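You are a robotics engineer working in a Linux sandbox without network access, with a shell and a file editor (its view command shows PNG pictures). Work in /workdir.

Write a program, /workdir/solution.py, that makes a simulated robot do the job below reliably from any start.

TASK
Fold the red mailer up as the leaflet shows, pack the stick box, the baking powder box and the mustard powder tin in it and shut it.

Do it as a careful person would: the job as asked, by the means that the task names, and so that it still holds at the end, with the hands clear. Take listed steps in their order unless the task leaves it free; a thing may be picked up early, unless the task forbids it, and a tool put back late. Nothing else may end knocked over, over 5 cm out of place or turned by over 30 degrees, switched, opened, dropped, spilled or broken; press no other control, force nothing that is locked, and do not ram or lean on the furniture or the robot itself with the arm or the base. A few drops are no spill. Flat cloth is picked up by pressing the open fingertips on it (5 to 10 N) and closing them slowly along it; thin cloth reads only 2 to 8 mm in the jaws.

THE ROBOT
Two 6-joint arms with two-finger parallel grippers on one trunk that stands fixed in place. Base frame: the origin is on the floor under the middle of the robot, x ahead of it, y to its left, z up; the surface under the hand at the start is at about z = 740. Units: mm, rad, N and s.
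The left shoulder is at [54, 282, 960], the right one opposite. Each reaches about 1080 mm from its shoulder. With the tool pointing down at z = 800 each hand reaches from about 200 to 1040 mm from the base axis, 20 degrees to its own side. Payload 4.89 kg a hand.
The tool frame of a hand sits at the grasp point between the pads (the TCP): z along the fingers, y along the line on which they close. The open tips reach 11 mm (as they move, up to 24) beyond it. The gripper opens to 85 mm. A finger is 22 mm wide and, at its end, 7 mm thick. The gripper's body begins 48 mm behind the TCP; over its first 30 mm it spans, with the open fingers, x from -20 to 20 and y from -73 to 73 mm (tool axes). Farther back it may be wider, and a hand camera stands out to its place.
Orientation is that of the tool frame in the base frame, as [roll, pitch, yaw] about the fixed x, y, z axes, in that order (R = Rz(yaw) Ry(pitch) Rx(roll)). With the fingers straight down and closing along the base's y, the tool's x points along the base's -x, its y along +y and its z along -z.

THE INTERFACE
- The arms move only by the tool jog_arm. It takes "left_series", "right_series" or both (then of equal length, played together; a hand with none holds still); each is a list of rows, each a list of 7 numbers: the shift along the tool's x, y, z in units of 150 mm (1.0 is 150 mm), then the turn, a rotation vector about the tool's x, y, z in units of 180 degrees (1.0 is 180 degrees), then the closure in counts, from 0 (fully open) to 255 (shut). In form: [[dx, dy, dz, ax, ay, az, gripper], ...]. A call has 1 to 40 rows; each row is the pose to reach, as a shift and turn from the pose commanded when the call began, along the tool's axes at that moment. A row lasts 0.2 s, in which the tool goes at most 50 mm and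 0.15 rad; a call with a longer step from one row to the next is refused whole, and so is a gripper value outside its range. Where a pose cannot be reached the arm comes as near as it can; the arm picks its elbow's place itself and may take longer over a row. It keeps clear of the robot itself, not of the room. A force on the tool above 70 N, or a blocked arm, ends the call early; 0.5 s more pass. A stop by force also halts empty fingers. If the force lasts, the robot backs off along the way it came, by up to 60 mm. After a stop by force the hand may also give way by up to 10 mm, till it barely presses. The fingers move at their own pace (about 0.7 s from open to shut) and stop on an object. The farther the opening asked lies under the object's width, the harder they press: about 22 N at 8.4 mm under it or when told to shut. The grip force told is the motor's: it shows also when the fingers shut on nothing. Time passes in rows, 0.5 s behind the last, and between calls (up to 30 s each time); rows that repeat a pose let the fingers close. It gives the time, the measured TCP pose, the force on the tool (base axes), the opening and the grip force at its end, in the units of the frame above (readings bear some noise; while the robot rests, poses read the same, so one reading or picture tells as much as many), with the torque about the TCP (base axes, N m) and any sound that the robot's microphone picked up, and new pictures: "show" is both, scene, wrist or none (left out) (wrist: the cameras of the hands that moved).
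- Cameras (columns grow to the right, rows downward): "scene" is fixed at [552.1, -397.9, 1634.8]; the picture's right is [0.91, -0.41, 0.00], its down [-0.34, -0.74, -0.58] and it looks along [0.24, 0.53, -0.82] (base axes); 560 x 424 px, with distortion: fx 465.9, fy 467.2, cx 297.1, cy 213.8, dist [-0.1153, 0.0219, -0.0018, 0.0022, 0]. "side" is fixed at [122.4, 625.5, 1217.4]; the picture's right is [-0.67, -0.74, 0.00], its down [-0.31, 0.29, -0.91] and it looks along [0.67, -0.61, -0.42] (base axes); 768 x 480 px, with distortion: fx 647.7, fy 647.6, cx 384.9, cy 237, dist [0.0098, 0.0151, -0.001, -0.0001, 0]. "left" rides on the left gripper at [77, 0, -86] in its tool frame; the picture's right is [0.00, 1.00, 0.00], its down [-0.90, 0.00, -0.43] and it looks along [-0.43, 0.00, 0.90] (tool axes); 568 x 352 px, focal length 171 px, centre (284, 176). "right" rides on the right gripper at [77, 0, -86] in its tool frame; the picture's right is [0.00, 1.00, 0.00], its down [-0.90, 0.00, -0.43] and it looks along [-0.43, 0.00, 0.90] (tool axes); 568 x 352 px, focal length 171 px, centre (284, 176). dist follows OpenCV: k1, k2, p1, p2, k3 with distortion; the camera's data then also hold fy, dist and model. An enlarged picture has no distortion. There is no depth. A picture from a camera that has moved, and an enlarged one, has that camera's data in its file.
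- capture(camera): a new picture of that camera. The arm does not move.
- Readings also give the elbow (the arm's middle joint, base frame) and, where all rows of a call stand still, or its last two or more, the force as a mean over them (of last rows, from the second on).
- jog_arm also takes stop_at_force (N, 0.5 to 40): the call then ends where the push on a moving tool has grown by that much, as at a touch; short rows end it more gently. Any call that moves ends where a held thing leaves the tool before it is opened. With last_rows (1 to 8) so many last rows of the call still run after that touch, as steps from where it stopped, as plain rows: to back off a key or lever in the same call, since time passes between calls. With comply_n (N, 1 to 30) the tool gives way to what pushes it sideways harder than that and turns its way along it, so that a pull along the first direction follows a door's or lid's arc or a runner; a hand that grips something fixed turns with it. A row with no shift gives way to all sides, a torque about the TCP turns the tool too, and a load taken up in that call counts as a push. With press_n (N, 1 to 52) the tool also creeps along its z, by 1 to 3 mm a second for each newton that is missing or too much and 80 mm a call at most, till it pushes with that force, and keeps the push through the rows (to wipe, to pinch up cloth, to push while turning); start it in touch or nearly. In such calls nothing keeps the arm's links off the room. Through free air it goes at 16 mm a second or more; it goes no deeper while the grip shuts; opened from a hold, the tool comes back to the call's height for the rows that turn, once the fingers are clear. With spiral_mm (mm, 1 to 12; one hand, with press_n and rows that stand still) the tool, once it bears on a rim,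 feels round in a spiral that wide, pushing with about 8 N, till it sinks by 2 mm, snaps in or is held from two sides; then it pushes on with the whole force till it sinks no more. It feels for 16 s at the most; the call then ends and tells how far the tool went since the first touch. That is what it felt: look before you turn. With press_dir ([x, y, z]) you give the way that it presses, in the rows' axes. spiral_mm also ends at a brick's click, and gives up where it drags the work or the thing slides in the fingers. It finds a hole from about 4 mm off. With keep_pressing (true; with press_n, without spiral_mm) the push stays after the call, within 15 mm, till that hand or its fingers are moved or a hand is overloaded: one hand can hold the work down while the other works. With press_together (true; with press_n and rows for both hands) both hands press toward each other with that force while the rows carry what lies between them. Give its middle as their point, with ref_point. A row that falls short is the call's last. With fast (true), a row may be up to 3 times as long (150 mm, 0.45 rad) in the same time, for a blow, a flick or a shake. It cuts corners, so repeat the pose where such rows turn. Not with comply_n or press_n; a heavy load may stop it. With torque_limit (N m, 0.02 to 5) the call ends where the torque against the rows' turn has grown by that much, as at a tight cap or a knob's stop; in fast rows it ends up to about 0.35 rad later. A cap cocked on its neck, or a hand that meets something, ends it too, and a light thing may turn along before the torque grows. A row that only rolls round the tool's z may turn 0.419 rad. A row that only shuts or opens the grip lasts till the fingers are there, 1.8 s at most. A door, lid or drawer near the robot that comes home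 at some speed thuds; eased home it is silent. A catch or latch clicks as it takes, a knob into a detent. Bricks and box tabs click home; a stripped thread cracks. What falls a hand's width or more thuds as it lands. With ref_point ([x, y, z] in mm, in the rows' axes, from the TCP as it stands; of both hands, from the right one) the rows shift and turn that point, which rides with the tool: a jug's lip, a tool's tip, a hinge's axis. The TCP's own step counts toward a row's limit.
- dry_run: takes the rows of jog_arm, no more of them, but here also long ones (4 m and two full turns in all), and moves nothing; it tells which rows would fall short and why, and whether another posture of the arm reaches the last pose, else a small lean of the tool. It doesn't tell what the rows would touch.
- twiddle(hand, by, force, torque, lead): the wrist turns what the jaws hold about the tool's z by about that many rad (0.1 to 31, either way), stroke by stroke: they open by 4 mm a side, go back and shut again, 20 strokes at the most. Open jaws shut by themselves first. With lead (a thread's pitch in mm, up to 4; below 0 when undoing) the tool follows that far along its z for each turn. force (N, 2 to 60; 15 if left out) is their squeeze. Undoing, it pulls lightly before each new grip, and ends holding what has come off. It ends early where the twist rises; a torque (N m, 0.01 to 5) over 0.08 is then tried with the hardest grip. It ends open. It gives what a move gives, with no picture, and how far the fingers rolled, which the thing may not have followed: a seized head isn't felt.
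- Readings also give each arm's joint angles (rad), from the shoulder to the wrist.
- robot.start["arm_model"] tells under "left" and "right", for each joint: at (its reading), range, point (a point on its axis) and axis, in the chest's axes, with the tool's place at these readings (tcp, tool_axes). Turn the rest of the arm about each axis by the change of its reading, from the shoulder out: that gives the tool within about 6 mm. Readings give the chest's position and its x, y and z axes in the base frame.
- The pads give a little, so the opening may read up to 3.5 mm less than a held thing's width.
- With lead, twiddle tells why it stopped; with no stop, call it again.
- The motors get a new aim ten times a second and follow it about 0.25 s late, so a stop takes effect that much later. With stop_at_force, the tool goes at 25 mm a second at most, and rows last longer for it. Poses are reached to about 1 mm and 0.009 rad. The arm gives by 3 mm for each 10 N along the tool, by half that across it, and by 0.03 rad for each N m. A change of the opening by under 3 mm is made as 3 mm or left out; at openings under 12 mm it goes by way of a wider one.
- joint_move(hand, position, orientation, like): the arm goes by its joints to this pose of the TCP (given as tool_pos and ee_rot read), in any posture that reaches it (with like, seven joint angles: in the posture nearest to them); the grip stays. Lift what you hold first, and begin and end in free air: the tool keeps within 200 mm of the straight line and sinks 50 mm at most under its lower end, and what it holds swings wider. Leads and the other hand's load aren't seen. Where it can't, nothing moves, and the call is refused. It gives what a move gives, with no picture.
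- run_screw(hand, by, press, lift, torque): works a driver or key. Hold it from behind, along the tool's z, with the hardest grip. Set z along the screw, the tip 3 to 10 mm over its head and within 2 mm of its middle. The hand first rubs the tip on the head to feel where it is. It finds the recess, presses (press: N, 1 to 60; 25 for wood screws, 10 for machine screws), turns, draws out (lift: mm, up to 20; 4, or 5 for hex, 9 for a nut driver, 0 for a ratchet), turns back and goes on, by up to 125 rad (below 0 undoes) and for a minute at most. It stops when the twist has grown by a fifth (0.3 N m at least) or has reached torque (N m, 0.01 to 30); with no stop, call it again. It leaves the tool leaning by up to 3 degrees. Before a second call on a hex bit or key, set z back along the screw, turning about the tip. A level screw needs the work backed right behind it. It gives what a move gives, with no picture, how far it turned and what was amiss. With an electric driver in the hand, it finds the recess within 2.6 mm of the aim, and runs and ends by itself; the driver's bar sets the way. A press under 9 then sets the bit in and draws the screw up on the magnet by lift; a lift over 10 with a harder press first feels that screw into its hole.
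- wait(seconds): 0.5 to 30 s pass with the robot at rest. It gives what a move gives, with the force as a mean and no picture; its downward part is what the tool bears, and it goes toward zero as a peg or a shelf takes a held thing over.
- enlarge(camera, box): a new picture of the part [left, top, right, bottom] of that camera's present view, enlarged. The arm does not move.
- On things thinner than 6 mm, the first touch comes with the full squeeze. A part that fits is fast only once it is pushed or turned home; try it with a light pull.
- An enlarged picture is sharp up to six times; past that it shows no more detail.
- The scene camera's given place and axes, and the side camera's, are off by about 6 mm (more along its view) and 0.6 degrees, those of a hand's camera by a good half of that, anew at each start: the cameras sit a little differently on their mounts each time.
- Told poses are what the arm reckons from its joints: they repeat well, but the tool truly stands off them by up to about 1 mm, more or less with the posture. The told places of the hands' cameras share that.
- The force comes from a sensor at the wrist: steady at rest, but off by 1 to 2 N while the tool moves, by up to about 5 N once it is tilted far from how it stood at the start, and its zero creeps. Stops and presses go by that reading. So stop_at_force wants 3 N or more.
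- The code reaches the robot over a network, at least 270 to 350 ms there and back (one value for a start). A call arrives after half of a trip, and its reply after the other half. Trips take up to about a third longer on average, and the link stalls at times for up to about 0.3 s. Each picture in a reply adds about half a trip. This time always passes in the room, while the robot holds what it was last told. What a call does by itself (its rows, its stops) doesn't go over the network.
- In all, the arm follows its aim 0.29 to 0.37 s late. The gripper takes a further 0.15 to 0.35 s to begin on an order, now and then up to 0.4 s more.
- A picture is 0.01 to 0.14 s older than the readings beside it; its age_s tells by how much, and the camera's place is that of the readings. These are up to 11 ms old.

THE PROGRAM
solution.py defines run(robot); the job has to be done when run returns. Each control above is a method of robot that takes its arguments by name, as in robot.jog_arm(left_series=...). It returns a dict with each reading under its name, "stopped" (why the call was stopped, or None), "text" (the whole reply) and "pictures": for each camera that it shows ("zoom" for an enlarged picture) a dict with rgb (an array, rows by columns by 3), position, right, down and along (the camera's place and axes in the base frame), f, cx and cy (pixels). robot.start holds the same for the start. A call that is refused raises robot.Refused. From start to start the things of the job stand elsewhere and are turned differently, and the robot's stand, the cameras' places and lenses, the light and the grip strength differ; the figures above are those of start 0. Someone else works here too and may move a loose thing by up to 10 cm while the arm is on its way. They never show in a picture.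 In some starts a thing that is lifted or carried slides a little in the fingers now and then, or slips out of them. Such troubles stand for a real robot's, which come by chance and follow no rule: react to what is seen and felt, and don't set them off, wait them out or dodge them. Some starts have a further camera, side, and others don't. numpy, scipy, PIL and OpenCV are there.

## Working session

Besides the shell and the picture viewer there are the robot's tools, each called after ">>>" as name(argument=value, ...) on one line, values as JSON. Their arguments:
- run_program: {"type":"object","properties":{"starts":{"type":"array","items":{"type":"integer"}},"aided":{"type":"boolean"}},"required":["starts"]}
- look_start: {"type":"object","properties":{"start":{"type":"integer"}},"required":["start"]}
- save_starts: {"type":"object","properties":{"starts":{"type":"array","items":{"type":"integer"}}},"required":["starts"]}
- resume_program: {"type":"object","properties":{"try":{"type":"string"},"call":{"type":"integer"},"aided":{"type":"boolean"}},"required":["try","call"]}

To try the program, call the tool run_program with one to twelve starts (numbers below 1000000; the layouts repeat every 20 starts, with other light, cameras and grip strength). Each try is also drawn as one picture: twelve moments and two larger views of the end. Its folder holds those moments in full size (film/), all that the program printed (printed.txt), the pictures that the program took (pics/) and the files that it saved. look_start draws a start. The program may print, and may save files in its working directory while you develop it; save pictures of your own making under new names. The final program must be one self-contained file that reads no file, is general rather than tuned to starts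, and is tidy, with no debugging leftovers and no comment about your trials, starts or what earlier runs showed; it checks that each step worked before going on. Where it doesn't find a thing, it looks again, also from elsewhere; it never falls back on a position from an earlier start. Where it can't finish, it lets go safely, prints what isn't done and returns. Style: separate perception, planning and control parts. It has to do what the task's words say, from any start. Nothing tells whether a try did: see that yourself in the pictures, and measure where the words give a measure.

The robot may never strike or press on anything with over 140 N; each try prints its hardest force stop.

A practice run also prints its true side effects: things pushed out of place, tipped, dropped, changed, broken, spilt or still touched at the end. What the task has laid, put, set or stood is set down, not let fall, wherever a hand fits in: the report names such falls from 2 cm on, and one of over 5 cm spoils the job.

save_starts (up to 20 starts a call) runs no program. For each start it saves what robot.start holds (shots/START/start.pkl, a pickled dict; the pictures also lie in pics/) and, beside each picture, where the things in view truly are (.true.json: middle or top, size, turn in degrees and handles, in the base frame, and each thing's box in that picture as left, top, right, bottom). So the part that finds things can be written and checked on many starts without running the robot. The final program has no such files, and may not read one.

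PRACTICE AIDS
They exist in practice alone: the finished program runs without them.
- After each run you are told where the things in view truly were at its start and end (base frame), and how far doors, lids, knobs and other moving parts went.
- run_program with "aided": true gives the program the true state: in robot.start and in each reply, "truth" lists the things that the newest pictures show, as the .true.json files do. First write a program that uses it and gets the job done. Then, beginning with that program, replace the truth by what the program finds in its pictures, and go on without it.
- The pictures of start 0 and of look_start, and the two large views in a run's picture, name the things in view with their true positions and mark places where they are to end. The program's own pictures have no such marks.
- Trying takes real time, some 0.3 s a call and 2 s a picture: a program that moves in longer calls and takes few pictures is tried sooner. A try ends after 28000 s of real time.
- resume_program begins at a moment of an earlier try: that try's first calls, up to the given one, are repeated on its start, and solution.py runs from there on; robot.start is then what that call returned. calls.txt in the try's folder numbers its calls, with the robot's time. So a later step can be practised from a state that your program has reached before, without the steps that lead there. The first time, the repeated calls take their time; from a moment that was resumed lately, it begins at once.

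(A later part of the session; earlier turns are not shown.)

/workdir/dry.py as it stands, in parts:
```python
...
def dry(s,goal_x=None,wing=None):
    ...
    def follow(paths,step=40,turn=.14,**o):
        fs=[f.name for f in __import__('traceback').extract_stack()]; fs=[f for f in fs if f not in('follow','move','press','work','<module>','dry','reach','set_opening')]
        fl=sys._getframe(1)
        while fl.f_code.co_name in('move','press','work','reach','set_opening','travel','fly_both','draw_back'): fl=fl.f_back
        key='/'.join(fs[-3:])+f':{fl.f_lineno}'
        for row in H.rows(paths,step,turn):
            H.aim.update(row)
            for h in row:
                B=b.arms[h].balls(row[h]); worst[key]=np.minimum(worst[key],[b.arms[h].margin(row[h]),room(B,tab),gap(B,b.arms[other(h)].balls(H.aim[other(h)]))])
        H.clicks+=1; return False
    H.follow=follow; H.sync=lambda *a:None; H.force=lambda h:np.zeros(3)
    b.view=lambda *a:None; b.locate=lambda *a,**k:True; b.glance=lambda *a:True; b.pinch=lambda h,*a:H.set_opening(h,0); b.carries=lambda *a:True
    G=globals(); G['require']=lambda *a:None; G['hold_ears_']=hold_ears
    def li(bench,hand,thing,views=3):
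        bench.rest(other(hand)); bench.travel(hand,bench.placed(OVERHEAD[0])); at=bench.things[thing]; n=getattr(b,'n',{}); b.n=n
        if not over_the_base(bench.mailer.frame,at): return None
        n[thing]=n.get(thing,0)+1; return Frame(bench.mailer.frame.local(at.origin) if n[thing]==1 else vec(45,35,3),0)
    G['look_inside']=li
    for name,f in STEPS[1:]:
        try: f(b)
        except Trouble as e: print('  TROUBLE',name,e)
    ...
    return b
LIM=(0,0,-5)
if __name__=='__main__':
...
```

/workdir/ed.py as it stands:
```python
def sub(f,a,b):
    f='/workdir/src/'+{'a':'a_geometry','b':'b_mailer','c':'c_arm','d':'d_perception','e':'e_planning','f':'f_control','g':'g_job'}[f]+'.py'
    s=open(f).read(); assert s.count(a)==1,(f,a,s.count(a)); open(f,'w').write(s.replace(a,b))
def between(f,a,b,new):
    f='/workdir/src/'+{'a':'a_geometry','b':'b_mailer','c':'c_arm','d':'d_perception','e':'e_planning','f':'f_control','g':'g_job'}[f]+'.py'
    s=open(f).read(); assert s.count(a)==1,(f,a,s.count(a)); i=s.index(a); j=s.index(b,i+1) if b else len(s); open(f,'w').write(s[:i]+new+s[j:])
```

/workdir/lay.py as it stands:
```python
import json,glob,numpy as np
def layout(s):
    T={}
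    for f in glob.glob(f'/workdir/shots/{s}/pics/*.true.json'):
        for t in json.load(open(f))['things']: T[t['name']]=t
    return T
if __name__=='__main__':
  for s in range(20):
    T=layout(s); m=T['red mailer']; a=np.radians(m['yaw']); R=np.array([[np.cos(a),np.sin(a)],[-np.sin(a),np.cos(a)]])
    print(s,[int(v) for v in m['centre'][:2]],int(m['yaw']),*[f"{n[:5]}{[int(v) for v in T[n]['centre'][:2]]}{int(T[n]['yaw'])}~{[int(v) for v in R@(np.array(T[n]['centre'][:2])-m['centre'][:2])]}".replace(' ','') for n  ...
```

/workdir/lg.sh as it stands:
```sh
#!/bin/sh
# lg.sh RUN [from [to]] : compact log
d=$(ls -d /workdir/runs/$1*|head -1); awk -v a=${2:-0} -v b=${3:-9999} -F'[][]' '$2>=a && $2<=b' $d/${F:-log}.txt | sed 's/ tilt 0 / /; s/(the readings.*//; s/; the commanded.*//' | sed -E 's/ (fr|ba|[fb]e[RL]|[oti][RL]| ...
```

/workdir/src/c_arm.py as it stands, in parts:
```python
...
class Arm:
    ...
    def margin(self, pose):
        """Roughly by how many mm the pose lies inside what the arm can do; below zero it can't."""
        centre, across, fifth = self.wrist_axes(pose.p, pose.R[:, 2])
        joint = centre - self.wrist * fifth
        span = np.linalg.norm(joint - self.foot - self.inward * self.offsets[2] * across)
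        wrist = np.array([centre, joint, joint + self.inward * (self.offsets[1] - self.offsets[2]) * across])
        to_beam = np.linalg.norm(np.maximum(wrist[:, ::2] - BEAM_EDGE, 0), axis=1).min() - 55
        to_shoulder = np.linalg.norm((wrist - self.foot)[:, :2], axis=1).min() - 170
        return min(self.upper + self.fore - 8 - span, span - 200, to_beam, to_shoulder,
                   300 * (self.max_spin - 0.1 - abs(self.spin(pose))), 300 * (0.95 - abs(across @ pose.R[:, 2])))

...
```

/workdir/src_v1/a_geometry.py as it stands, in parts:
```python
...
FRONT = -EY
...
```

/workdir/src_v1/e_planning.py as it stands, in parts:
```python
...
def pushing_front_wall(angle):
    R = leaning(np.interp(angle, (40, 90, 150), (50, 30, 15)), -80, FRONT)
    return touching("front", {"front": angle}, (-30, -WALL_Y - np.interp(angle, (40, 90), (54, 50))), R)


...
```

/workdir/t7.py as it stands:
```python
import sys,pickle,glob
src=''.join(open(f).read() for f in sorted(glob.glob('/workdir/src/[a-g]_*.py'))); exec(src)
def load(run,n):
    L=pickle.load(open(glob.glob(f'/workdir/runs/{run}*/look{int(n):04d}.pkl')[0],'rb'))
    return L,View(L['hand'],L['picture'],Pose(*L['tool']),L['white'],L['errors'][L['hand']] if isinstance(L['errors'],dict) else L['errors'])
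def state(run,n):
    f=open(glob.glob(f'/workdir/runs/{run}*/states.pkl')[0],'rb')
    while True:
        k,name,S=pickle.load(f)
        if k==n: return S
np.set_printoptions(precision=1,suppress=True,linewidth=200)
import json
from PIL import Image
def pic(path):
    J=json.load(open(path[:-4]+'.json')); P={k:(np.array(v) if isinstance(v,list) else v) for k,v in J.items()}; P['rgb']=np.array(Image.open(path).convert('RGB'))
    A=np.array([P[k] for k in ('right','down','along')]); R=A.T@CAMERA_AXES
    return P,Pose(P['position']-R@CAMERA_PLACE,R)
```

```bash
cd /workdir && sed -i 's/axis=1).min() - 55/axis=1).min() - 62/' src/c_arm.py && python3 - <<'E'
s=open('/workdir/dry.py').read()
s=s.replace("G['hold_ears_']=hold_ears","""G.setdefault('hold_ears_',hold_ears)
    def he(bench,side):
        try: hold_ears_(bench,side)
        except Trouble: pass
    G['hold_ears']=he; ex=b.expect
    b.expect=lambda a,side=1:ex({**a,'front':46} if a=={'back':77} else a,side)""")
s=s.replace("'dry','reach'","'dry','he','reach'").replace("LIM=(0,0,-5)","LIM=(8,0,0)")
open('/workdir/dry.py','w').write(s)
E
(python3 dry.py 0 1 2 3 4 5 6 7 8 9 > /tmp/a.txt &  python3 dry.py 10 11 12 13 14 15 16 17 18 19 > /tmp/b.txt; wait); cat /tmp/a.txt /tmp/b.txt | head -150
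```

```text
0 x 636 back 1026.0
    raise_the_walls/crease/draw_back:1548 [  5. 239. 152.]
    raise_the_walls/look/travel:1276 [  5. 239. 168.]
    shut_the_lid/travel:1796 [  5. 340. 148.]
1 x 522 back 822.0
    raise_the_walls/crease:1545 [ -5.  94. 158.]
    raise_the_walls/crease:1546 [-5. 94. 82.]
2 x 518 back 818.0
    raise_the_walls/crease:1545 [ -5.  94. 158.]
    raise_the_walls/crease:1546 [-5. 94. 82.]
3 x 590 back 910.0
    raise_the_walls/crease:1545 [  7. 114. 158.]
4 x 590 back 942.0
    raise_the_walls/crease:1545 [  7. 146. 158.]
5 x 474 back 774.0
    raise_the_walls/crease:1545 [ -1.  94. 158.]
    raise_the_walls/crease:1546 [-1. 94. 82.]
    turn_in_the_ears/crease:1545 [  3. 217. 314.]
    fold_the_sides/fold_side/travel:1655 [ -1. 325. 133.]
    fold_the_sides/fold_side:1656 [  3. 317. 104.]
6 x 636 back 1062.0
    raise_the_walls/crease/draw_back:1548 [  5. 275. 152.]
    raise_the_walls/look/travel:1276 [  5. 275. 168.]
    shut_the_lid/travel:1796 [  5. 376. 148.]
7 x 636 back 1034.0
    raise_the_walls/crease/draw_back:1548 [  5. 247. 152.]
    raise_the_walls/look/travel:1276 [  5. 247. 168.]
    shut_the_lid/travel:1796 [  5. 348. 148.]
8 x 590 back 906.0
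    raise_the_walls/crease:1545 [  7. 110. 158.]
9 x 550 back 850.0
    raise_the_walls/crease:1545 [ -3.  94. 158.]
    raise_the_walls/crease:1546 [-3. 94. 82.]
10 x 590 back 966.0
    raise_the_walls/crease:1545 [  7. 170. 158.]
11 x 590 back 890.0
    raise_the_walls/crease:1545 [  7.  94. 158.]
12 x 590 back 922.0
    raise_the_walls/crease:1545 [  7. 126. 158.]
13 x 590 back 994.0
    raise_the_walls/crease:1545 [  7. 198. 158.]
14 x 636 back 1014.0
    raise_the_walls/crease/draw_back:1548 [  5. 227. 152.]
    raise_the_walls/look/travel:1276 [  5. 227. 168.]
    shut_the_lid/travel:1796 [  5. 328. 148.]
15 x 558 back 858.0
    raise_the_walls/crease:1545 [ -2.  94. 158.]
    raise_the_walls/crease:1546 [-1. 94. 82.]
16 x 502 back 802.0
    raise_the_walls/crease:1545 [ -4.  94. 158.]
    raise_the_walls/crease:1546 [-4. 94. 82.]
17 x 590 back 894.0
    raise_the_walls/crease:1545 [  7.  98. 158.]
18 x 590 back 914.0
    raise_the_walls/crease:1545 [  7. 118. 158.]
19 x 636 back 1002.0
    raise_the_walls/crease/draw_back:1548 [  5. 215. 152.]
    raise_the_walls/look/travel:1276 [  5. 215. 168.]
    shut_the_lid/travel:1796 [  5. 316. 148.]
```

```bash
cd /workdir && python3 - <<'E'
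from ed import *
sub('e','''(40, 90, 150), (50, 30, 15)), -80, FRONT)''','''(40, 90, 150), (40, 28, 15)), -75, FRONT)''')
E
./lg.sh 059_start4 36 112 | grep -v THING; F=calls_log W=150 ./lg.sh 059_start4 60 85
```

```text
[36] CAL {'left': array([0.3, -2.4, 1.1, 0.2, -0.1, 0.5]), 'right': array([0.5, -2.5, -5.8, 0. , -0.3, 0.4])} at [659.4 -71.7 -61.4] err [-0.6 0.3 -0.4] table 498.0 946.0 -670.0 566.0
[36] > search stick box
[38] > search baking powder box
[40] > search mustard powder tin
[42] ===== clear the way
[42] > park baking powder box
[42] > pick baking powder box
[53] ===== draw the blank to the middle
[54] > hold_down left front 45
[60] LOOK r sup 0.84 mis 0.001 0.5s at [659.4 -71.9 -61.5] err [-0.6 0.1 -0.5] 
[60] > pry right front -1 1
[72] LOOK r sup 0.86 mis 0.001 0.7s at [662.4 -70.5 -61.7] err [-0.6 0.5 -0.7] fr=60/60 
[77] LOOK l sup 0.91 mis 0.000 0.7s at [660.2 -69.9 -61.5] err [-0.8 1.1 -0.5] fr=59/60 
[80] pinch raised flap 7.2 [3.2 0.7 7.9]
[80] > recover
[85] LOOK r sup 0.85 mis 0.000 1.3s at [673.7 -63.5 -62.6] err [-0.3 0.5 -0.6] fr=60/60 
[85] ===== draw the blank to the middle
[88] LOOK l sup 0.86 mis 0.000 0.6s at [674. -63.6 -62.3] err [0. 0.4 -0.3] fr=59/60 
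[91] pinch raised flap 3.0 [1. 0.7 7.2]
[95] LOOK l sup 0.89 mis 0.000 0.6s at [599.8 0.3 -89.9] err [-0.2 0.3 0.1] fr=59/60 
[95] ===== raise the front and back wall
[95] > hold_down left ('wing', 1) 40
[101] LOOK r sup 0.80 mis 0.000 0.7s at [600. -0.5 -90. ] err [-1. 0.5 0. ] fr=60 
[101] > pry right ('wing', 1) 1 1
[112] LOOK r sup 0.82 mis 0.000 0.7s at [600.3 -0.5 -90. ] err [-0.7 -0.5 -0. ] fr=59 wR=52/52 
[112] > lift_the_lid 1
[112] > hold_down left base 30
[61] r 10 [-24.5 -140.1 83.7] F [0.4 0.3 0.3] w 0.0 [660, -72, 741] -61.0 0 
[62] r 2 [-25.1 -139.8 30.9] F [-0.4 0.7 0.1] w 0.0 [660, -72, 741] -61.0 0 
[63] r 11 [-24.8 -139.9 23.7] F [0.3 0.8 2. ] w 0.0 [660, -72, 741] -61.0 0 
[64] r 4 6 [-24.9 -134.4 24. ] F [-0.1 0. 1. ] w 0.0 [660, -72, 741] -61.0 0 
[65] r 4 14 [-25. -133.1 23.9] F [0.2 -13.9 5.7] w 0.0 [661, -72, 741] -61.0 0 
[66] r 4 22 [-25.1 -132. 24. ] F [-0.2 -20.2 7.1] w 0.0 [662, -72, 741] -61.0 0 
[67] r 26 22 [-25.4 -125.5 48.6] F [-1.4 -18.3 2.4] w 0.0 [663, -71, 741] -61.0 0 fr=22
[68] r 12 [-25.1 -134.8 77.7] F [0.2 -0.2 -0.3] w 0.0 [663, -71, 741] -61.0 0 fr=7
[69] r 35 [-24.6 -38.9 73.2] F [0.3 -3.5 0.7] w 0.0 [663, -71, 741] -61.0 0 fr=119
[70] r 11 [-24.3 -113.5 134.2] F [0.4 0.1 -0.4] w 0.0 [663, -71, 741] -61.0 0 fr=60
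[71] r 10 [125.5 -67.7 253. ] F [-0.7 -1.1 -1.2] w 84.7 [663, -71, 741] -61.0 0 fr=60
[73] l 2 [-20.9 25.4 34.2] F [0.9 0.9 0.9] w 0.0 [661, -71, 742] -61.0 0 fr=60
[74] l 2 [-28.5 67.2 76.4] F [1.2 1.4 1.4] w 0.0 [661, -71, 742] -61.0 0 fr=60
[75] r 10 [260.1 -381.4 339.4] F [0. -0.1 0. ] w 84.7 [661, -71, 742] -61.0 0 fr=60
[76] l 26 [-165.5 91. 252.1] F [0.4 1.4 1. ] w 84.7 [661, -71, 742] -61.0 0 fr=60
[78] l 18 [-25.4 -73.9 111.4] F [-0.5 0.1 0.7] w 84.7 [661, -71, 742] -61.0 0 fr=60
[79] l 6 [-25.1 -56. 63.3] F [0.2 -0.5 2.9] w 13.3 [682, -59, 741] -62.0 0 fr=64
[80] l 2 [-24.4 -55.7 66.8] F [0.9 3.1 7.9] w 7.2 [672, -66, 741] -62.0 0 fr=78
[81] l 2 [-24.5 -55.3 67.4] F [-0.5 -0.2 0.1] w 31.9 [673, -65, 742] -62.0 0 fr=65
[82] l 2 [-24.7 -56.8 132.1] F [0.3 -0.5 0. ] w 31.9 [674, -64, 742] -62.0 0 fr=60
[83] l 18 [-583.7 78.8 334.7] F [0.4 0. 0.5] w 31.9 [674, -64, 742] -62.0 0 
[84] r 10 [125.7 -67. 251.5] F [0.5 -0.4 -0.6] w 84.7 [674, -64, 742] -62.0 0 fr=60
```

```bash
cd /workdir && grep -h "pinch raised" runs/059_start[12]/log.txt; ./lg.sh 059_start4 200 345 | grep -v THING | cut -c1-170; F=calls_log W=150 ./lg.sh 059_start4 280 300
```

```text
[100] pinch raised flap 6.4 [ 3.  -1.7 10.4]
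[111] pinch raised flap 3.2 [ 2.9 -0.2  9.2]
[91] pinch raised flap 2.8 [-2.9 -1.   9.3]
[200] LOOK r sup 0.79 mis 0.016 0.5s at [604.8 0.9 -88.8] err [-0.2 0.9 -0.8] fr=67/68 ba=65/66 li=13/12 feR=85/85 beR=84/84 tR=12 iR=60 wR=44 feL=84/84 beL=83/84 
[203] pinch inner wall 3.0 [2. -1.3 0.2]
[208] LOOK r sup 0.79 mis 0.016 0.5s at [605. 1. -88.8] err [0. 1. -0.8] fr=67/68 ba=65/66 li=13/12 feR=84/85 beR=84/84 oR=36/38 tR=6 iR=39 wR=44 feL=84/84 beL=83/84 
[211] > hold_ears -1
[215] LOOK l sup 0.80 mis 0.000 0.5s at [604.7 2. -88.6] err [-0.3 -0. -0.6] fr=67/68 ba=65/66 li=12/12 tR=7/9 iR=116/115 wR=44/45 feL=84 beL=83 
[227] LOOK l sup 0.75 mis 0.009 0.5s at [604.4 2.8 -88.6] err [-0.6 -0.2 -0.6] fr=78/78 ba=75/77 li=10/8 tR=7/9 iR=116/116 wR=44/32 feL=83 beL=84 
[239] pinch doubled wall 9.1 [1. 3.9 0.1]
[247] heard: click, click
[256] LOOK r sup 0.71 mis 0.030 0.6s at [607.7 6.1 -90.4] err [-0.3 1.1 -0.4] li=9/8/94 wR=44/23 feL=83/83 beL=85/84 
[256] > fold_side -1
[256] > hold_wall 1
[259] pinch side wall 9.5 [-1.6 -1. -1.4]
[261] LOOK l sup 0.74 mis 0.014 0.5s at [608.2 6.5 -90.2] err [0.2 0.5 -0.2] li=8/8 wR=44/23 feL=81 beL=84 
[261] > pry left ('inner', 1) -1
[272] LOOK l sup 0.76 mis 0.016 0.5s at [608.4 6.5 -90.3] err [0.4 0.5 -0.3] li=9/8 wR=44/23 feL=82 beL=84 tL=12 iL=62 
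[275] pinch inner wall 2.7 [0. 0.2 0.5]
[280] LOOK l sup 0.70 mis 0.017 0.5s at [608.1 6.2 -90.3] err [0.1 0.2 -0.3] li=9/8 wR=44/23 feL=83 beL=84 oL=34 tL=6 iL=41/38 
[287] pinch doubled wall 9.9 [0.7 2. 1.4]
[301] LOOK l sup 0.75 mis 0.018 1.2s at [607.8 7.5 -90.1] err [-0.2 -0.5 -0.1] li=10/8 wR=44/23 oL=52 tL=40 iL=77 
[301] TROUBLE fold_side the side wall's tabs didn't go home
[301] > recover
[307] LOOK r sup 0.70 mis 0.005 0.7s at [607.6 8.8 -90.5] err [0.6 0.8 -0.5] li=10/8 wR=24/23 oL=45 tL=41 iL=80 
[307] ===== fold the side walls
[307] > fold_side 1
[307] > fold_side -1
[307] > hold_wall 1
[310] pinch side wall 9.5 [-0.9 -0.7 -1.2]
[312] LOOK l sup 0.81 mis 0.000 0.4s at [607.7 9.6 -90.4] err [-0.3 -0.4 -0.4] li=9/8 wR=24/23 oL=51 tL=40 iL=79 
[318] pinch doubled wall 9.1 [0.6 1.6 0.7]
[327] heard: click, click
[332] LOOK l sup 0.80 mis 0.000 0.5s at [607.9 9.4 -90.6] err [-0.1 -0.6 0.4] li=9/8 wR=23/23 
[332] ===== fold the wings and the tuck flap
[332] > hold_wall 1
[333] LOOK l sup 0.78 mis 0.000 0.4s at [607.8 9.5 -90.6] err [-0.2 -0.5 0.4] li=9/8 wR=23/23 
[333] > crease -1 60 12
[340] LOOK l sup 0.82 mis 0.002 0.4s at [608.1 9.1 -90.7] err [0.1 0.1 0.3] li=8/8 wR=23/23 
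[342] > hold_wall -1
[345] pinch side wall 9.5 [-0.1 1.6 0.7]
[281] l 11 [-215.3 5.9 85.1] F [-0.1 0.9 2.9] w 50.2 [608, 6, 742] -90.0 0 wR=23 oL=35 tL=7 iL=38
[282] l 7 [-145.8 6.7 70.1] F [-1.3 0.6 3.8] w 50.2 [608, 6, 742] -90.0 0 beL=86 oL=53 tL=14 iL=79
[283] l 16 [-80.5 5.7 77.2] F [-2.2 0.2 0.4] w 37.6 [608, 6, 742] -90.0 0 tL=17 iL=108
[284] l 12 [-91.7 5.5 61.7] F [1.7 0.4 8. ] w 16.0 [608, 6, 742] -90.0 0 tL=37 iL=130
[285] l 1 [-93.3 2.8 56. ] F [0.7 -0.3 1.9] w 15.6 [607, 8, 742] -90.0 0 tL=42 iL=127
[286] l 1 [-94. 2. 56.1] F [2.1 0.7 3.4] w 15.2 [607, 8, 742] -90.0 0 tL=43 iL=127
[287] l 2 [-95.2 2.5 55.5] F [-2. 0.7 1.4] w 9.9 [607, 7, 742] -90.0 0 tL=53 iL=124
[288] l 2 [-94.3 2.3 55.7] F [0.8 0. 0.4] w 15.6 [607, 8, 742] -90.0 0 tL=49 iL=122
[289] l 3 [-94.7 2.1 41.1] F [1.6 0.2 2.2] w 16.0 [607, 8, 742] -90.0 0 wR=23 tL=49 iL=125
[290] l 4 20 [-94.4 1.9 32.4] F [2.5 -3. 14.7] w 15.6 [607, 8, 742] -90.0 0 wR=23 tL=68 iL=108
[291] l 4 35 [-94. 1.8 31.4] F [0.1 -5.5 33.7] w 15.2 [607, 8, 742] -90.0 0 wR=23 tL=71 iL=104
[292] l 4 35 [-94.7 1.9 31.3] F [-1. -3.4 34. ] w 12.5 [607, 8, 742] -90.0 0 wR=23 tL=70 iL=108
[293] l 6 35 [-94. 2.1 31.3] F [-0.1 -4.4 34.2] w 16.0 [607, 8, 742] -90.0 0 wR=23 tL=70 iL=108
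[294] l 4 45 [-93.8 2.1 31.1] F [-1.3 -5.7 44.9] w 16.0 [607, 8, 742] -90.0 0 wR=23 tL=70 iL=107
[295] l 4 45 [-95. 2.1 31. ] F [-2.9 -3.4 45.2] w 12.2 [607, 8, 742] -90.0 0 wR=23 tL=70 iL=108
[296] l 6 45 [-94.2 2.5 31.2] F [-0.8 -3.5 44.9] w 15.6 [607, 8, 742] -90.0 0 wR=23 tL=70 iL=108
[297] l 1 [-94.4 2.7 31.7] F [2. 0.5 23.1] w 15.6 [607, 8, 742] -90.0 0 wR=23 tL=70 iL=108
[298] l 2 [-94.7 2.2 33.2] F [-1.1 0.6 1.7] w 54.7 [608, 7, 741] -90.0 0 wR=23 tL=58 iL=99
[299] l 6 [-95.3 1.3 100.5] F [-0.5 0.4 0.2] w 54.7 [608, 7, 742] -90.0 0 feL=86 beL=86 oL=52 tL=40 iL=74
[300] l 10 [-165.2 6.3 253.1] F [0.7 0.4 0.3] w 85.1 [608, 8, 742] -90.0 0 li=8 wR=23
```

```bash
cd /workdir; ls; wc -l src/*
```

```text
am.py
build.py
d1.py
d2.py
dev.py
dry.py
ed.py
exp.py
geo.py
kin.py
lay.py
lg.sh
lib0.py
lib1.py
mk.sh
model0.py
peek.py
pics
rect.py
runs
shots
sm.sh
solution.py
src
src_v1
start0
summ.py
t1.py
t2.py
t3.py
t4.py
t5.py
t6.py
t7.py
t8.py
t9.py
view.py
x.py
  103 src/a_geometry.py
  173 src/b_mailer.py
   96 src/c_arm.py
  295 src/d_perception.py
  371 src/e_planning.py
  378 src/f_control.py
  430 src/g_job.py
 1846 total
```

```bash
cd /workdir; cat src/a_*.py src/b_*.py src/c_*.py
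```

```text
"""Fold the red mailer, pack the three things into it and shut it.

Parts: geometry, models (mailer, things, arms), perception, planning, control, and the job itself.
Lengths are in mm and forces in N; hinge and lean angles are in degrees.
"""
from collections import namedtuple
from functools import partial
from itertools import product

import cv2
import numpy as np
from scipy.spatial.transform import Rotation


class Trouble(Exception):
    """A step didn't work."""


# ======================================================================================
# Geometry
# ======================================================================================

Pose = namedtuple("Pose", "p R width", defaults=[None])  # TCP, tool axes, opening (None: as it is)
EX, EY, EZ = np.eye(3)
FRONT = -EY


def vec(*values):
    return np.array(values, float)


def unit(v):
    return np.asarray(v, float) / np.linalg.norm(v)


def rot(vector):
    return Rotation.from_rotvec(vector).as_matrix()


def rotvec(R):
    return Rotation.from_matrix(R).as_rotvec()


def wrap(angle):
    return (angle + np.pi) % (2 * np.pi) - np.pi


def heading(degrees):
    return vec(np.cos(np.radians(degrees)), np.sin(np.radians(degrees)), 0)


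def axes(z, x):
    """Tool axes with the fingers along z and the camera as nearly towards x as can be."""
    z = unit(z)
    x = unit(x - z * np.dot(x, z))
    return np.c_[x, np.cross(z, x), z]


def leaning(lean, towards, camera):
    """Tool axes for fingers that point down while the wrist leans towards a heading."""
    return axes(-np.sin(np.radians(lean)) * heading(towards) - np.cos(np.radians(lean)) * EZ, camera)


def shifted(pose, by, width=None):
    return Pose(pose.p + by, pose.R, pose.width if width is None else width)


def withdrawn(pose, by, width=None):
    return shifted(pose, -by * pose.R[:, 2], width)


def mirrored(pose, side):
    """A pose planned for the mailer's right side (+1), as it is needed on the given side."""
    flip = vec(side, 1, 1)
    return Pose(pose.p * flip, flip[:, None] * pose.R * vec(1, side, 1), pose.width)


def stages(keys, parts):
    """Rows that lead through the given key rows, each leg cut into so many parts."""
    keys = np.array(keys, float)
    return [a + (b - a) * k / parts for a, b in zip(keys, keys[1:]) for k in range(1, parts + 1)]


class Frame:
    """An upright frame on the table."""

    def __init__(self, origin, yaw):
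        self.origin, self.yaw = np.array(origin, float), float(wrap(yaw))
        self.R = rot(EZ * yaw)

    def point(self, p):
        return self.origin + np.asarray(p, float) @ self.R.T

    def local(self, p):
        return (np.asarray(p, float) - self.origin) @ self.R

    def pose(self, pose):
        return Pose(self.point(pose.p), self.R @ pose.R, pose.width)

    def local_pose(self, pose):
        return Pose(self.local(pose.p), self.R.T @ pose.R, pose.width)


# ======================================================================================
# Model of the mailer and of the things
# ======================================================================================
# The mailer's frame lies on the table under the middle of its base: Y to the lid, X to the right.
# Points of a panel are given where they lie on the flat blank.

TABLE_LEVEL, CARD = 740.0, 3.0
WALL_Y, FRONT_END, LID_Y, TUCK_Y = 56.5, -123.5, 123.5, 233.0
EAR_X, WING_X, WING_END = 95.0, 87.0, 145.5
OUTER_X, TOP_X, INNER_X, INNER_END = 98.3, 165.3, 172.1, 237.3
PACKING_SPACE = (-85, -52, -5), (85, 60, 32)  # what lies between these corners is clear of the wings and the tuck flap

Panel = namedtuple("Panel", "parent hinge outward pieces")  # pieces: convex outlines


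def both_halves(*half):
    return list(half) + [(-x, y) for x, y in reversed(half)]


def strip(x0, x1, y0, y1):
    return [(x0, y0), (x1, y0), (x1, y1), (x0, y1)]


def build_panels():
    ear = [(EAR_X, 60), (144, 60), (147.5, 63.5), (147.5, 106), (122, 120), (EAR_X, 121.5)]
    wing = [(WING_X, 126), (104, 130.5), (118, 140), (133, 156), (WING_END, 173), (WING_END, 207), (WING_X, 227)]
    front_half = [(10, FRONT_END), (EAR_X, FRONT_END), (EAR_X, -WALL_Y), (10, -WALL_Y)]
    panels = {
        "base": Panel(None, None, None, [strip(-89.8, 89.8, -WALL_Y, WALL_Y)]),
        "front": Panel("base", (0, -WALL_Y), -EY, [front_half, [(-x, y) for x, y in front_half], strip(-10, 10, -114, -WALL_Y)]),
        "back": Panel("base", (0, WALL_Y), EY, [strip(-EAR_X, EAR_X, WALL_Y, LID_Y)]),
        "lid": Panel("back", (0, LID_Y), EY, [strip(-WING_X, WING_X, LID_Y, TUCK_Y)]),
        "tuck": Panel("lid", (0, TUCK_Y), EY, [both_halves((83, TUCK_Y), (83, 274), (80, 284), (73, 291.5), (62, 295))])}
    for side in (1, -1):
        def add(name, parent, x, outline):
            panels[name, side] = Panel(parent, (side * x, 0), side * EX, [[(side * u, v) for u, v in outline]])
        add("wing", "lid", WING_X, wing)
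        add("front ear", "front", EAR_X, [(x, -y) for x, y in ear])
        add("back ear", "back", EAR_X, ear)
        add("outer", "base", OUTER_X, strip(OUTER_X, TOP_X, -58, 58))
        add("top", ("outer", side), TOP_X, strip(TOP_X, INNER_X, -54, 54))
        add("inner", ("top", side), INNER_X, [(INNER_X, -54), (INNER_END, -51), (INNER_END, 51), (INNER_X, 54)])
        panels["base"].pieces.extend(strip(side * 89.8, side * OUTER_X, *span) for span in ((-WALL_Y, -42), (-19, 19), (42, WALL_Y)))
        panels["base"].pieces.append(strip(side * 94.3, side * OUTER_X, -42, 42))
    return panels


PANELS = build_panels()
HINGES = list(PANELS)[1:]


def placements(angles):
    """For each panel the turn and shift that take its points from the flat blank to the folded one."""
    placed = {"base": (np.eye(3), np.zeros(3))}
    for name in HINGES:
        panel = PANELS[name]
        R, t = placed[panel.parent]
        hinge, a = vec(*panel.hinge, CARD / 2), np.radians(angles.get(name, 0))
        tilt = np.outer(EZ, panel.outward) - np.outer(panel.outward, EZ)
        fold = np.eye(3) + np.sin(a) * tilt + (1 - np.cos(a)) * tilt @ tilt
        placed[name] = R @ fold, R @ (hinge - fold @ hinge) + t
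    return placed


def on_panel(name, angles, *point):
    R, t = placements(angles)[name]
    return R @ point + t


def panel_axes(name, angles):
    return placements(angles)[name][0]


class Solid:
    """The card as convex slabs, with points along their edges."""

    def __init__(self, spacing=5.0, sides=16):
        self.outlines, owners, planes, cuts, marks = [], [], [], [], []
        for index, (name, panel) in enumerate(PANELS.items()):
            folds = [p for key, p in PANELS.items() if p.parent and name in (key, p.parent)]
            for piece in panel.pieces:
                corners = np.c_[piece, np.zeros(len(piece))]
                faces, cut = [(0, 0, 1, CARD), (0, 0, -1, 0)], [False, False]
                for a, b in zip(corners, np.roll(corners, -1, 0)):
                    normal = unit(np.cross(b - a, EZ))
                    normal *= np.sign(normal @ (a - corners.mean(0)))
                    faces.append((*normal, normal @ a))
                    cut.append(not any(np.abs((np.array([a, b]) - (*f.hinge, 0)) @ f.outward).max() < 0.1 for f in folds))
                    count = max(1, int(np.linalg.norm(b - a) / spacing))
                    marks += [(index, *(a + (b - a) * (k + 0.5) / count + z * EZ), *unit(b - a)) for k in range(count) for z in (0, CARD)]
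                planes.append(faces + faces[:1] * (sides - len(faces)))
                cuts.append(cut + cut[:1] * (sides - len(cut)))
                owners.append(index)
                self.outlines.append(corners + CARD / 2 * EZ)
        self.owners, self.planes, self.cuts = np.array(owners), np.array(planes), np.array(cuts)
        marks = np.array(marks)
        self.mark_owners, self.marks, self.tangents = marks[:, 0].astype(int), marks[:, 1:4], marks[:, 4:]
        self.corners = np.vstack(self.outlines)
        self.corner_owners = np.repeat(self.owners, [len(outline) for outline in self.outlines])
        self.splits = np.cumsum([len(outline) for outline in self.outlines])[:-1]


SOLID = Solid()


class Mailer:
    """Where the mailer lies and how far each crease is folded."""

    def __init__(self, frame, angles=()):
        self.frame, self.angles = frame, {**dict.fromkeys(HINGES, 0.0), **dict(angles)}
        placed = placements(self.angles).values()
        self.turns = frame.R @ np.array([R for R, _ in placed])
        self.shifts = frame.point([t for _, t in placed])

    @classmethod
    def from_values(cls, values):
        return cls(Frame(values[:3], np.radians(values[3])), zip(HINGES, values[4:]))

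    def values(self):
        return vec(*self.frame.origin, np.degrees(self.frame.yaw), *self.angles.values())

    def folded(self, angles):
        return Mailer(self.frame, {**self.angles, **angles})

    def place(self, owners, points):
        return np.einsum("nij,nj->ni", self.turns[owners], points) + self.shifts[owners]

    def corners(self):
        return self.place(SOLID.corner_owners, SOLID.corners)

    def distance(self, points):
        """How far these points are from the card, at least."""
        local = np.einsum("pji,pnj->pni", self.turns[SOLID.owners], points - self.shifts[SOLID.owners, None])
        return (local @ SOLID.planes[..., :3].transpose(0, 2, 1) - SOLID.planes[:, None, :, 3]).max(2).min(0)

    def cast(self, origin, rays):
        """For each ray how far along it meets the card, and whether it meets a red face there rather than a cut edge."""
        depth, red = np.full(len(rays), np.inf), np.zeros(len(rays), bool)
        for owner, planes, cuts in zip(SOLID.owners, SOLID.planes, SOLID.cuts):
            normals = planes[:, :3] @ self.turns[owner].T
            slope = rays @ normals.T + 1e-12
            t = (planes[:, 3] - normals @ (origin - self.shifts[owner])) / slope
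            entries = np.where(slope < 0, t, -np.inf)
            entry = entries.max(1)
            hit = (entry > 0) & (entry < np.where(slope > 0, t, np.inf).min(1)) & (entry < depth)
            depth[hit], red[hit] = entry[hit], ~cuts[entries[hit].argmax(1)]
        return depth, red


Thing = namedtuple("Thing", "name length width hues saturation")
THING_HEIGHT = 18.0
STICK_BOX = Thing("stick box", 120, 36, (205, 240), 0.2)
POWDER_BOX = Thing("baking powder box", 75, 48, (105, 160), 0.16)
TIN = Thing("mustard powder tin", 51, 51, (36, 66), 0.28)
THINGS = STICK_BOX, POWDER_BOX, TIN


def thing_outline(thing):
    if thing is TIN:
        return np.array([heading(a) * thing.width / 2 for a in range(0, 360, 15)])
    return np.c_[strip(-thing.length / 2, thing.length / 2, -thing.width / 2, thing.width / 2), np.zeros(4)]


def thing_corners(thing, frame):
    outline = thing_outline(thing)
    return frame.point(np.r_[outline, outline + THING_HEIGHT * EZ])


def thing_distance(thing, frame, points):
    outside = np.abs(frame.local(points) - THING_HEIGHT / 2 * EZ) - vec(thing.length, thing.width, THING_HEIGHT) / 2
    return np.linalg.norm(np.maximum(outside, 0), axis=-1)


# ======================================================================================
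# Model of the arms and grippers
# ======================================================================================

HANDS = {1: "right", -1: "left"}  # by the side of the mailer that each works on, with the lid away from the robot
MAX_OPENING = 85.0
CAMERA_PLACE = vec(77, 0, -86)  # in the tool frame
CAMERA_AXES = np.array([EY, unit([-0.9, 0, -0.43]), unit([-0.43, 0, 0.9])])  # its right, down and along
BEAM_EDGE = 170, 800  # x and z of the upper front edge of the beam that the arms stand on
BODY_BALLS = [(0, 38, -55, 28), (0, -38, -55, 28), (0, 0, -80, 40), (80, 0, -97, 34), (-45, 0, -152, 28)]


def other(hand):
    return "left" if hand == "right" else "right"


def tip_reach(width):
    """How far the fingertips stand beyond the TCP at this opening."""
    return np.sqrt(57.5 ** 2 - (width / 2 - 5.5) ** 2) - 33


def tip_corners(width):
    """The corners of both fingertips, from the middle between them, in tool axes."""
    return np.array([(x, side * (width / 2 + y), z) for x in (-11, 11) for side in (1, -1)
                     for y, z in ((0, 0), (4.5, 0), (7, -6))])


def gripper_balls(pose):
    """Balls (x, y, z, radius) that cover the fingers, the gripper's body and its camera."""
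    width = pose.width or 0
    fingers = [(0, side * (width / 2 + y), tip_reach(width) - z, radius) for side in (1, -1) for y, z, radius in ((2, 9, 12), (9, 36, 17))]
    balls = np.array(fingers + BODY_BALLS, float)
    return np.c_[pose.p + balls[:, :3] @ pose.R.T, balls[:, 3]]


class Arm:
    """A six-joint arm with three parallel joints, with the elbow up."""

    def __init__(self, model, chest):
        point = np.array(model["point"]) + chest
        self.foot = point[0]
        self.inward = -np.sign(self.foot[1])
        across = unit(model["axis"][1]) * self.inward
        self.offsets = (point[[1, 3, 5]] - self.foot) @ across
        flat = point - np.outer((point - self.foot) @ across, across)
        self.upper, self.fore = np.linalg.norm(flat[3] - flat[1]), np.linalg.norm(flat[4] - flat[3])
        self.wrist = np.linalg.norm(point[6] - point[5] - unit(model["axis"][6]) * ((point[6] - point[5]) @ unit(model["axis"][6])))
        self.hand = (np.array(model["tcp"]) + chest - point[5]) @ unit(model["tool_axes"][2])
        self.max_spin = model["range"][6][1]

    def wrist_axes(self, p, z):
        """The wrist's centre, the parallel joints' axis and the fifth joint's axis."""
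        centre = p - self.hand * z
        d = centre - self.foot
        swing = np.arctan2(d[1], d[0]) - self.inward * np.arcsin(min(1, self.offsets[2] / np.hypot(d[0], d[1])))
        across = vec(-np.sin(swing), np.cos(swing), 0)
        return centre, across, unit(np.cross(z, across))

    def spin(self, pose):
        """The angle of the last joint."""
        fifth = self.wrist_axes(pose.p, pose.R[:, 2])[2]
        return np.arctan2(fifth @ pose.R[:, 1], -fifth @ pose.R[:, 0])

    def with_spin(self, p, z, spin):
        return axes(z, -self.wrist_axes(p, z)[2]) @ rot(EZ * spin)

    def margin(self, pose):
        """Roughly by how many mm the pose lies inside what the arm can do; below zero it can't."""
        centre, across, fifth = self.wrist_axes(pose.p, pose.R[:, 2])
        joint = centre - self.wrist * fifth
        span = np.linalg.norm(joint - self.foot - self.inward * self.offsets[2] * across)
        wrist = np.array([centre, joint, joint + self.inward * (self.offsets[1] - self.offsets[2]) * across])
        to_beam = np.linalg.norm(np.maximum(wrist[:, ::2] - BEAM_EDGE, 0), axis=1).min() - 62
        to_shoulder = np.linalg.norm((wrist - self.foot)[:, :2], axis=1).min() - 170
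        return min(self.upper + self.fore - 8 - span, span - 200, to_beam, to_shoulder,
                   300 * (self.max_spin - 0.1 - abs(self.spin(pose))), 300 * (0.95 - abs(across @ pose.R[:, 2])))

    def balls(self, pose):
        """Balls that cover the arm and its gripper."""
        centre, across, fifth = self.wrist_axes(pose.p, pose.R[:, 2])
        shoulder, forearm, wrist = (self.inward * offset * across for offset in self.offsets)
        reach = centre - self.wrist * fifth - wrist - self.foot
        span = np.linalg.norm(reach)
        along = (span ** 2 + self.upper ** 2 - self.fore ** 2) / (2 * span)
        elbow = self.foot + (along * reach + np.sqrt(max(self.upper ** 2 - along ** 2, 0)) * np.cross(reach, across)) / span
        links = [(self.foot + shoulder, elbow + shoulder, 60), (elbow + forearm, self.foot + reach + forearm, 46),
                 (self.foot + reach + forearm, self.foot + reach + wrist, 46),
                 (self.foot + reach + wrist - 15 * fifth, centre, 44), (centre - 15 * pose.R[:, 2], pose.p - 110 * pose.R[:, 2], 42)]
        arm = [np.c_[np.linspace(a, b, 8), np.full(8, radius)] for a, b, radius in links]
        return np.vstack(arm + [gripper_balls(pose)])


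def gap(balls, others):
    return (np.linalg.norm(balls[:, None, :3] - others[:, :3], axis=-1) - balls[:, None, 3] - others[:, 3]).min()
```

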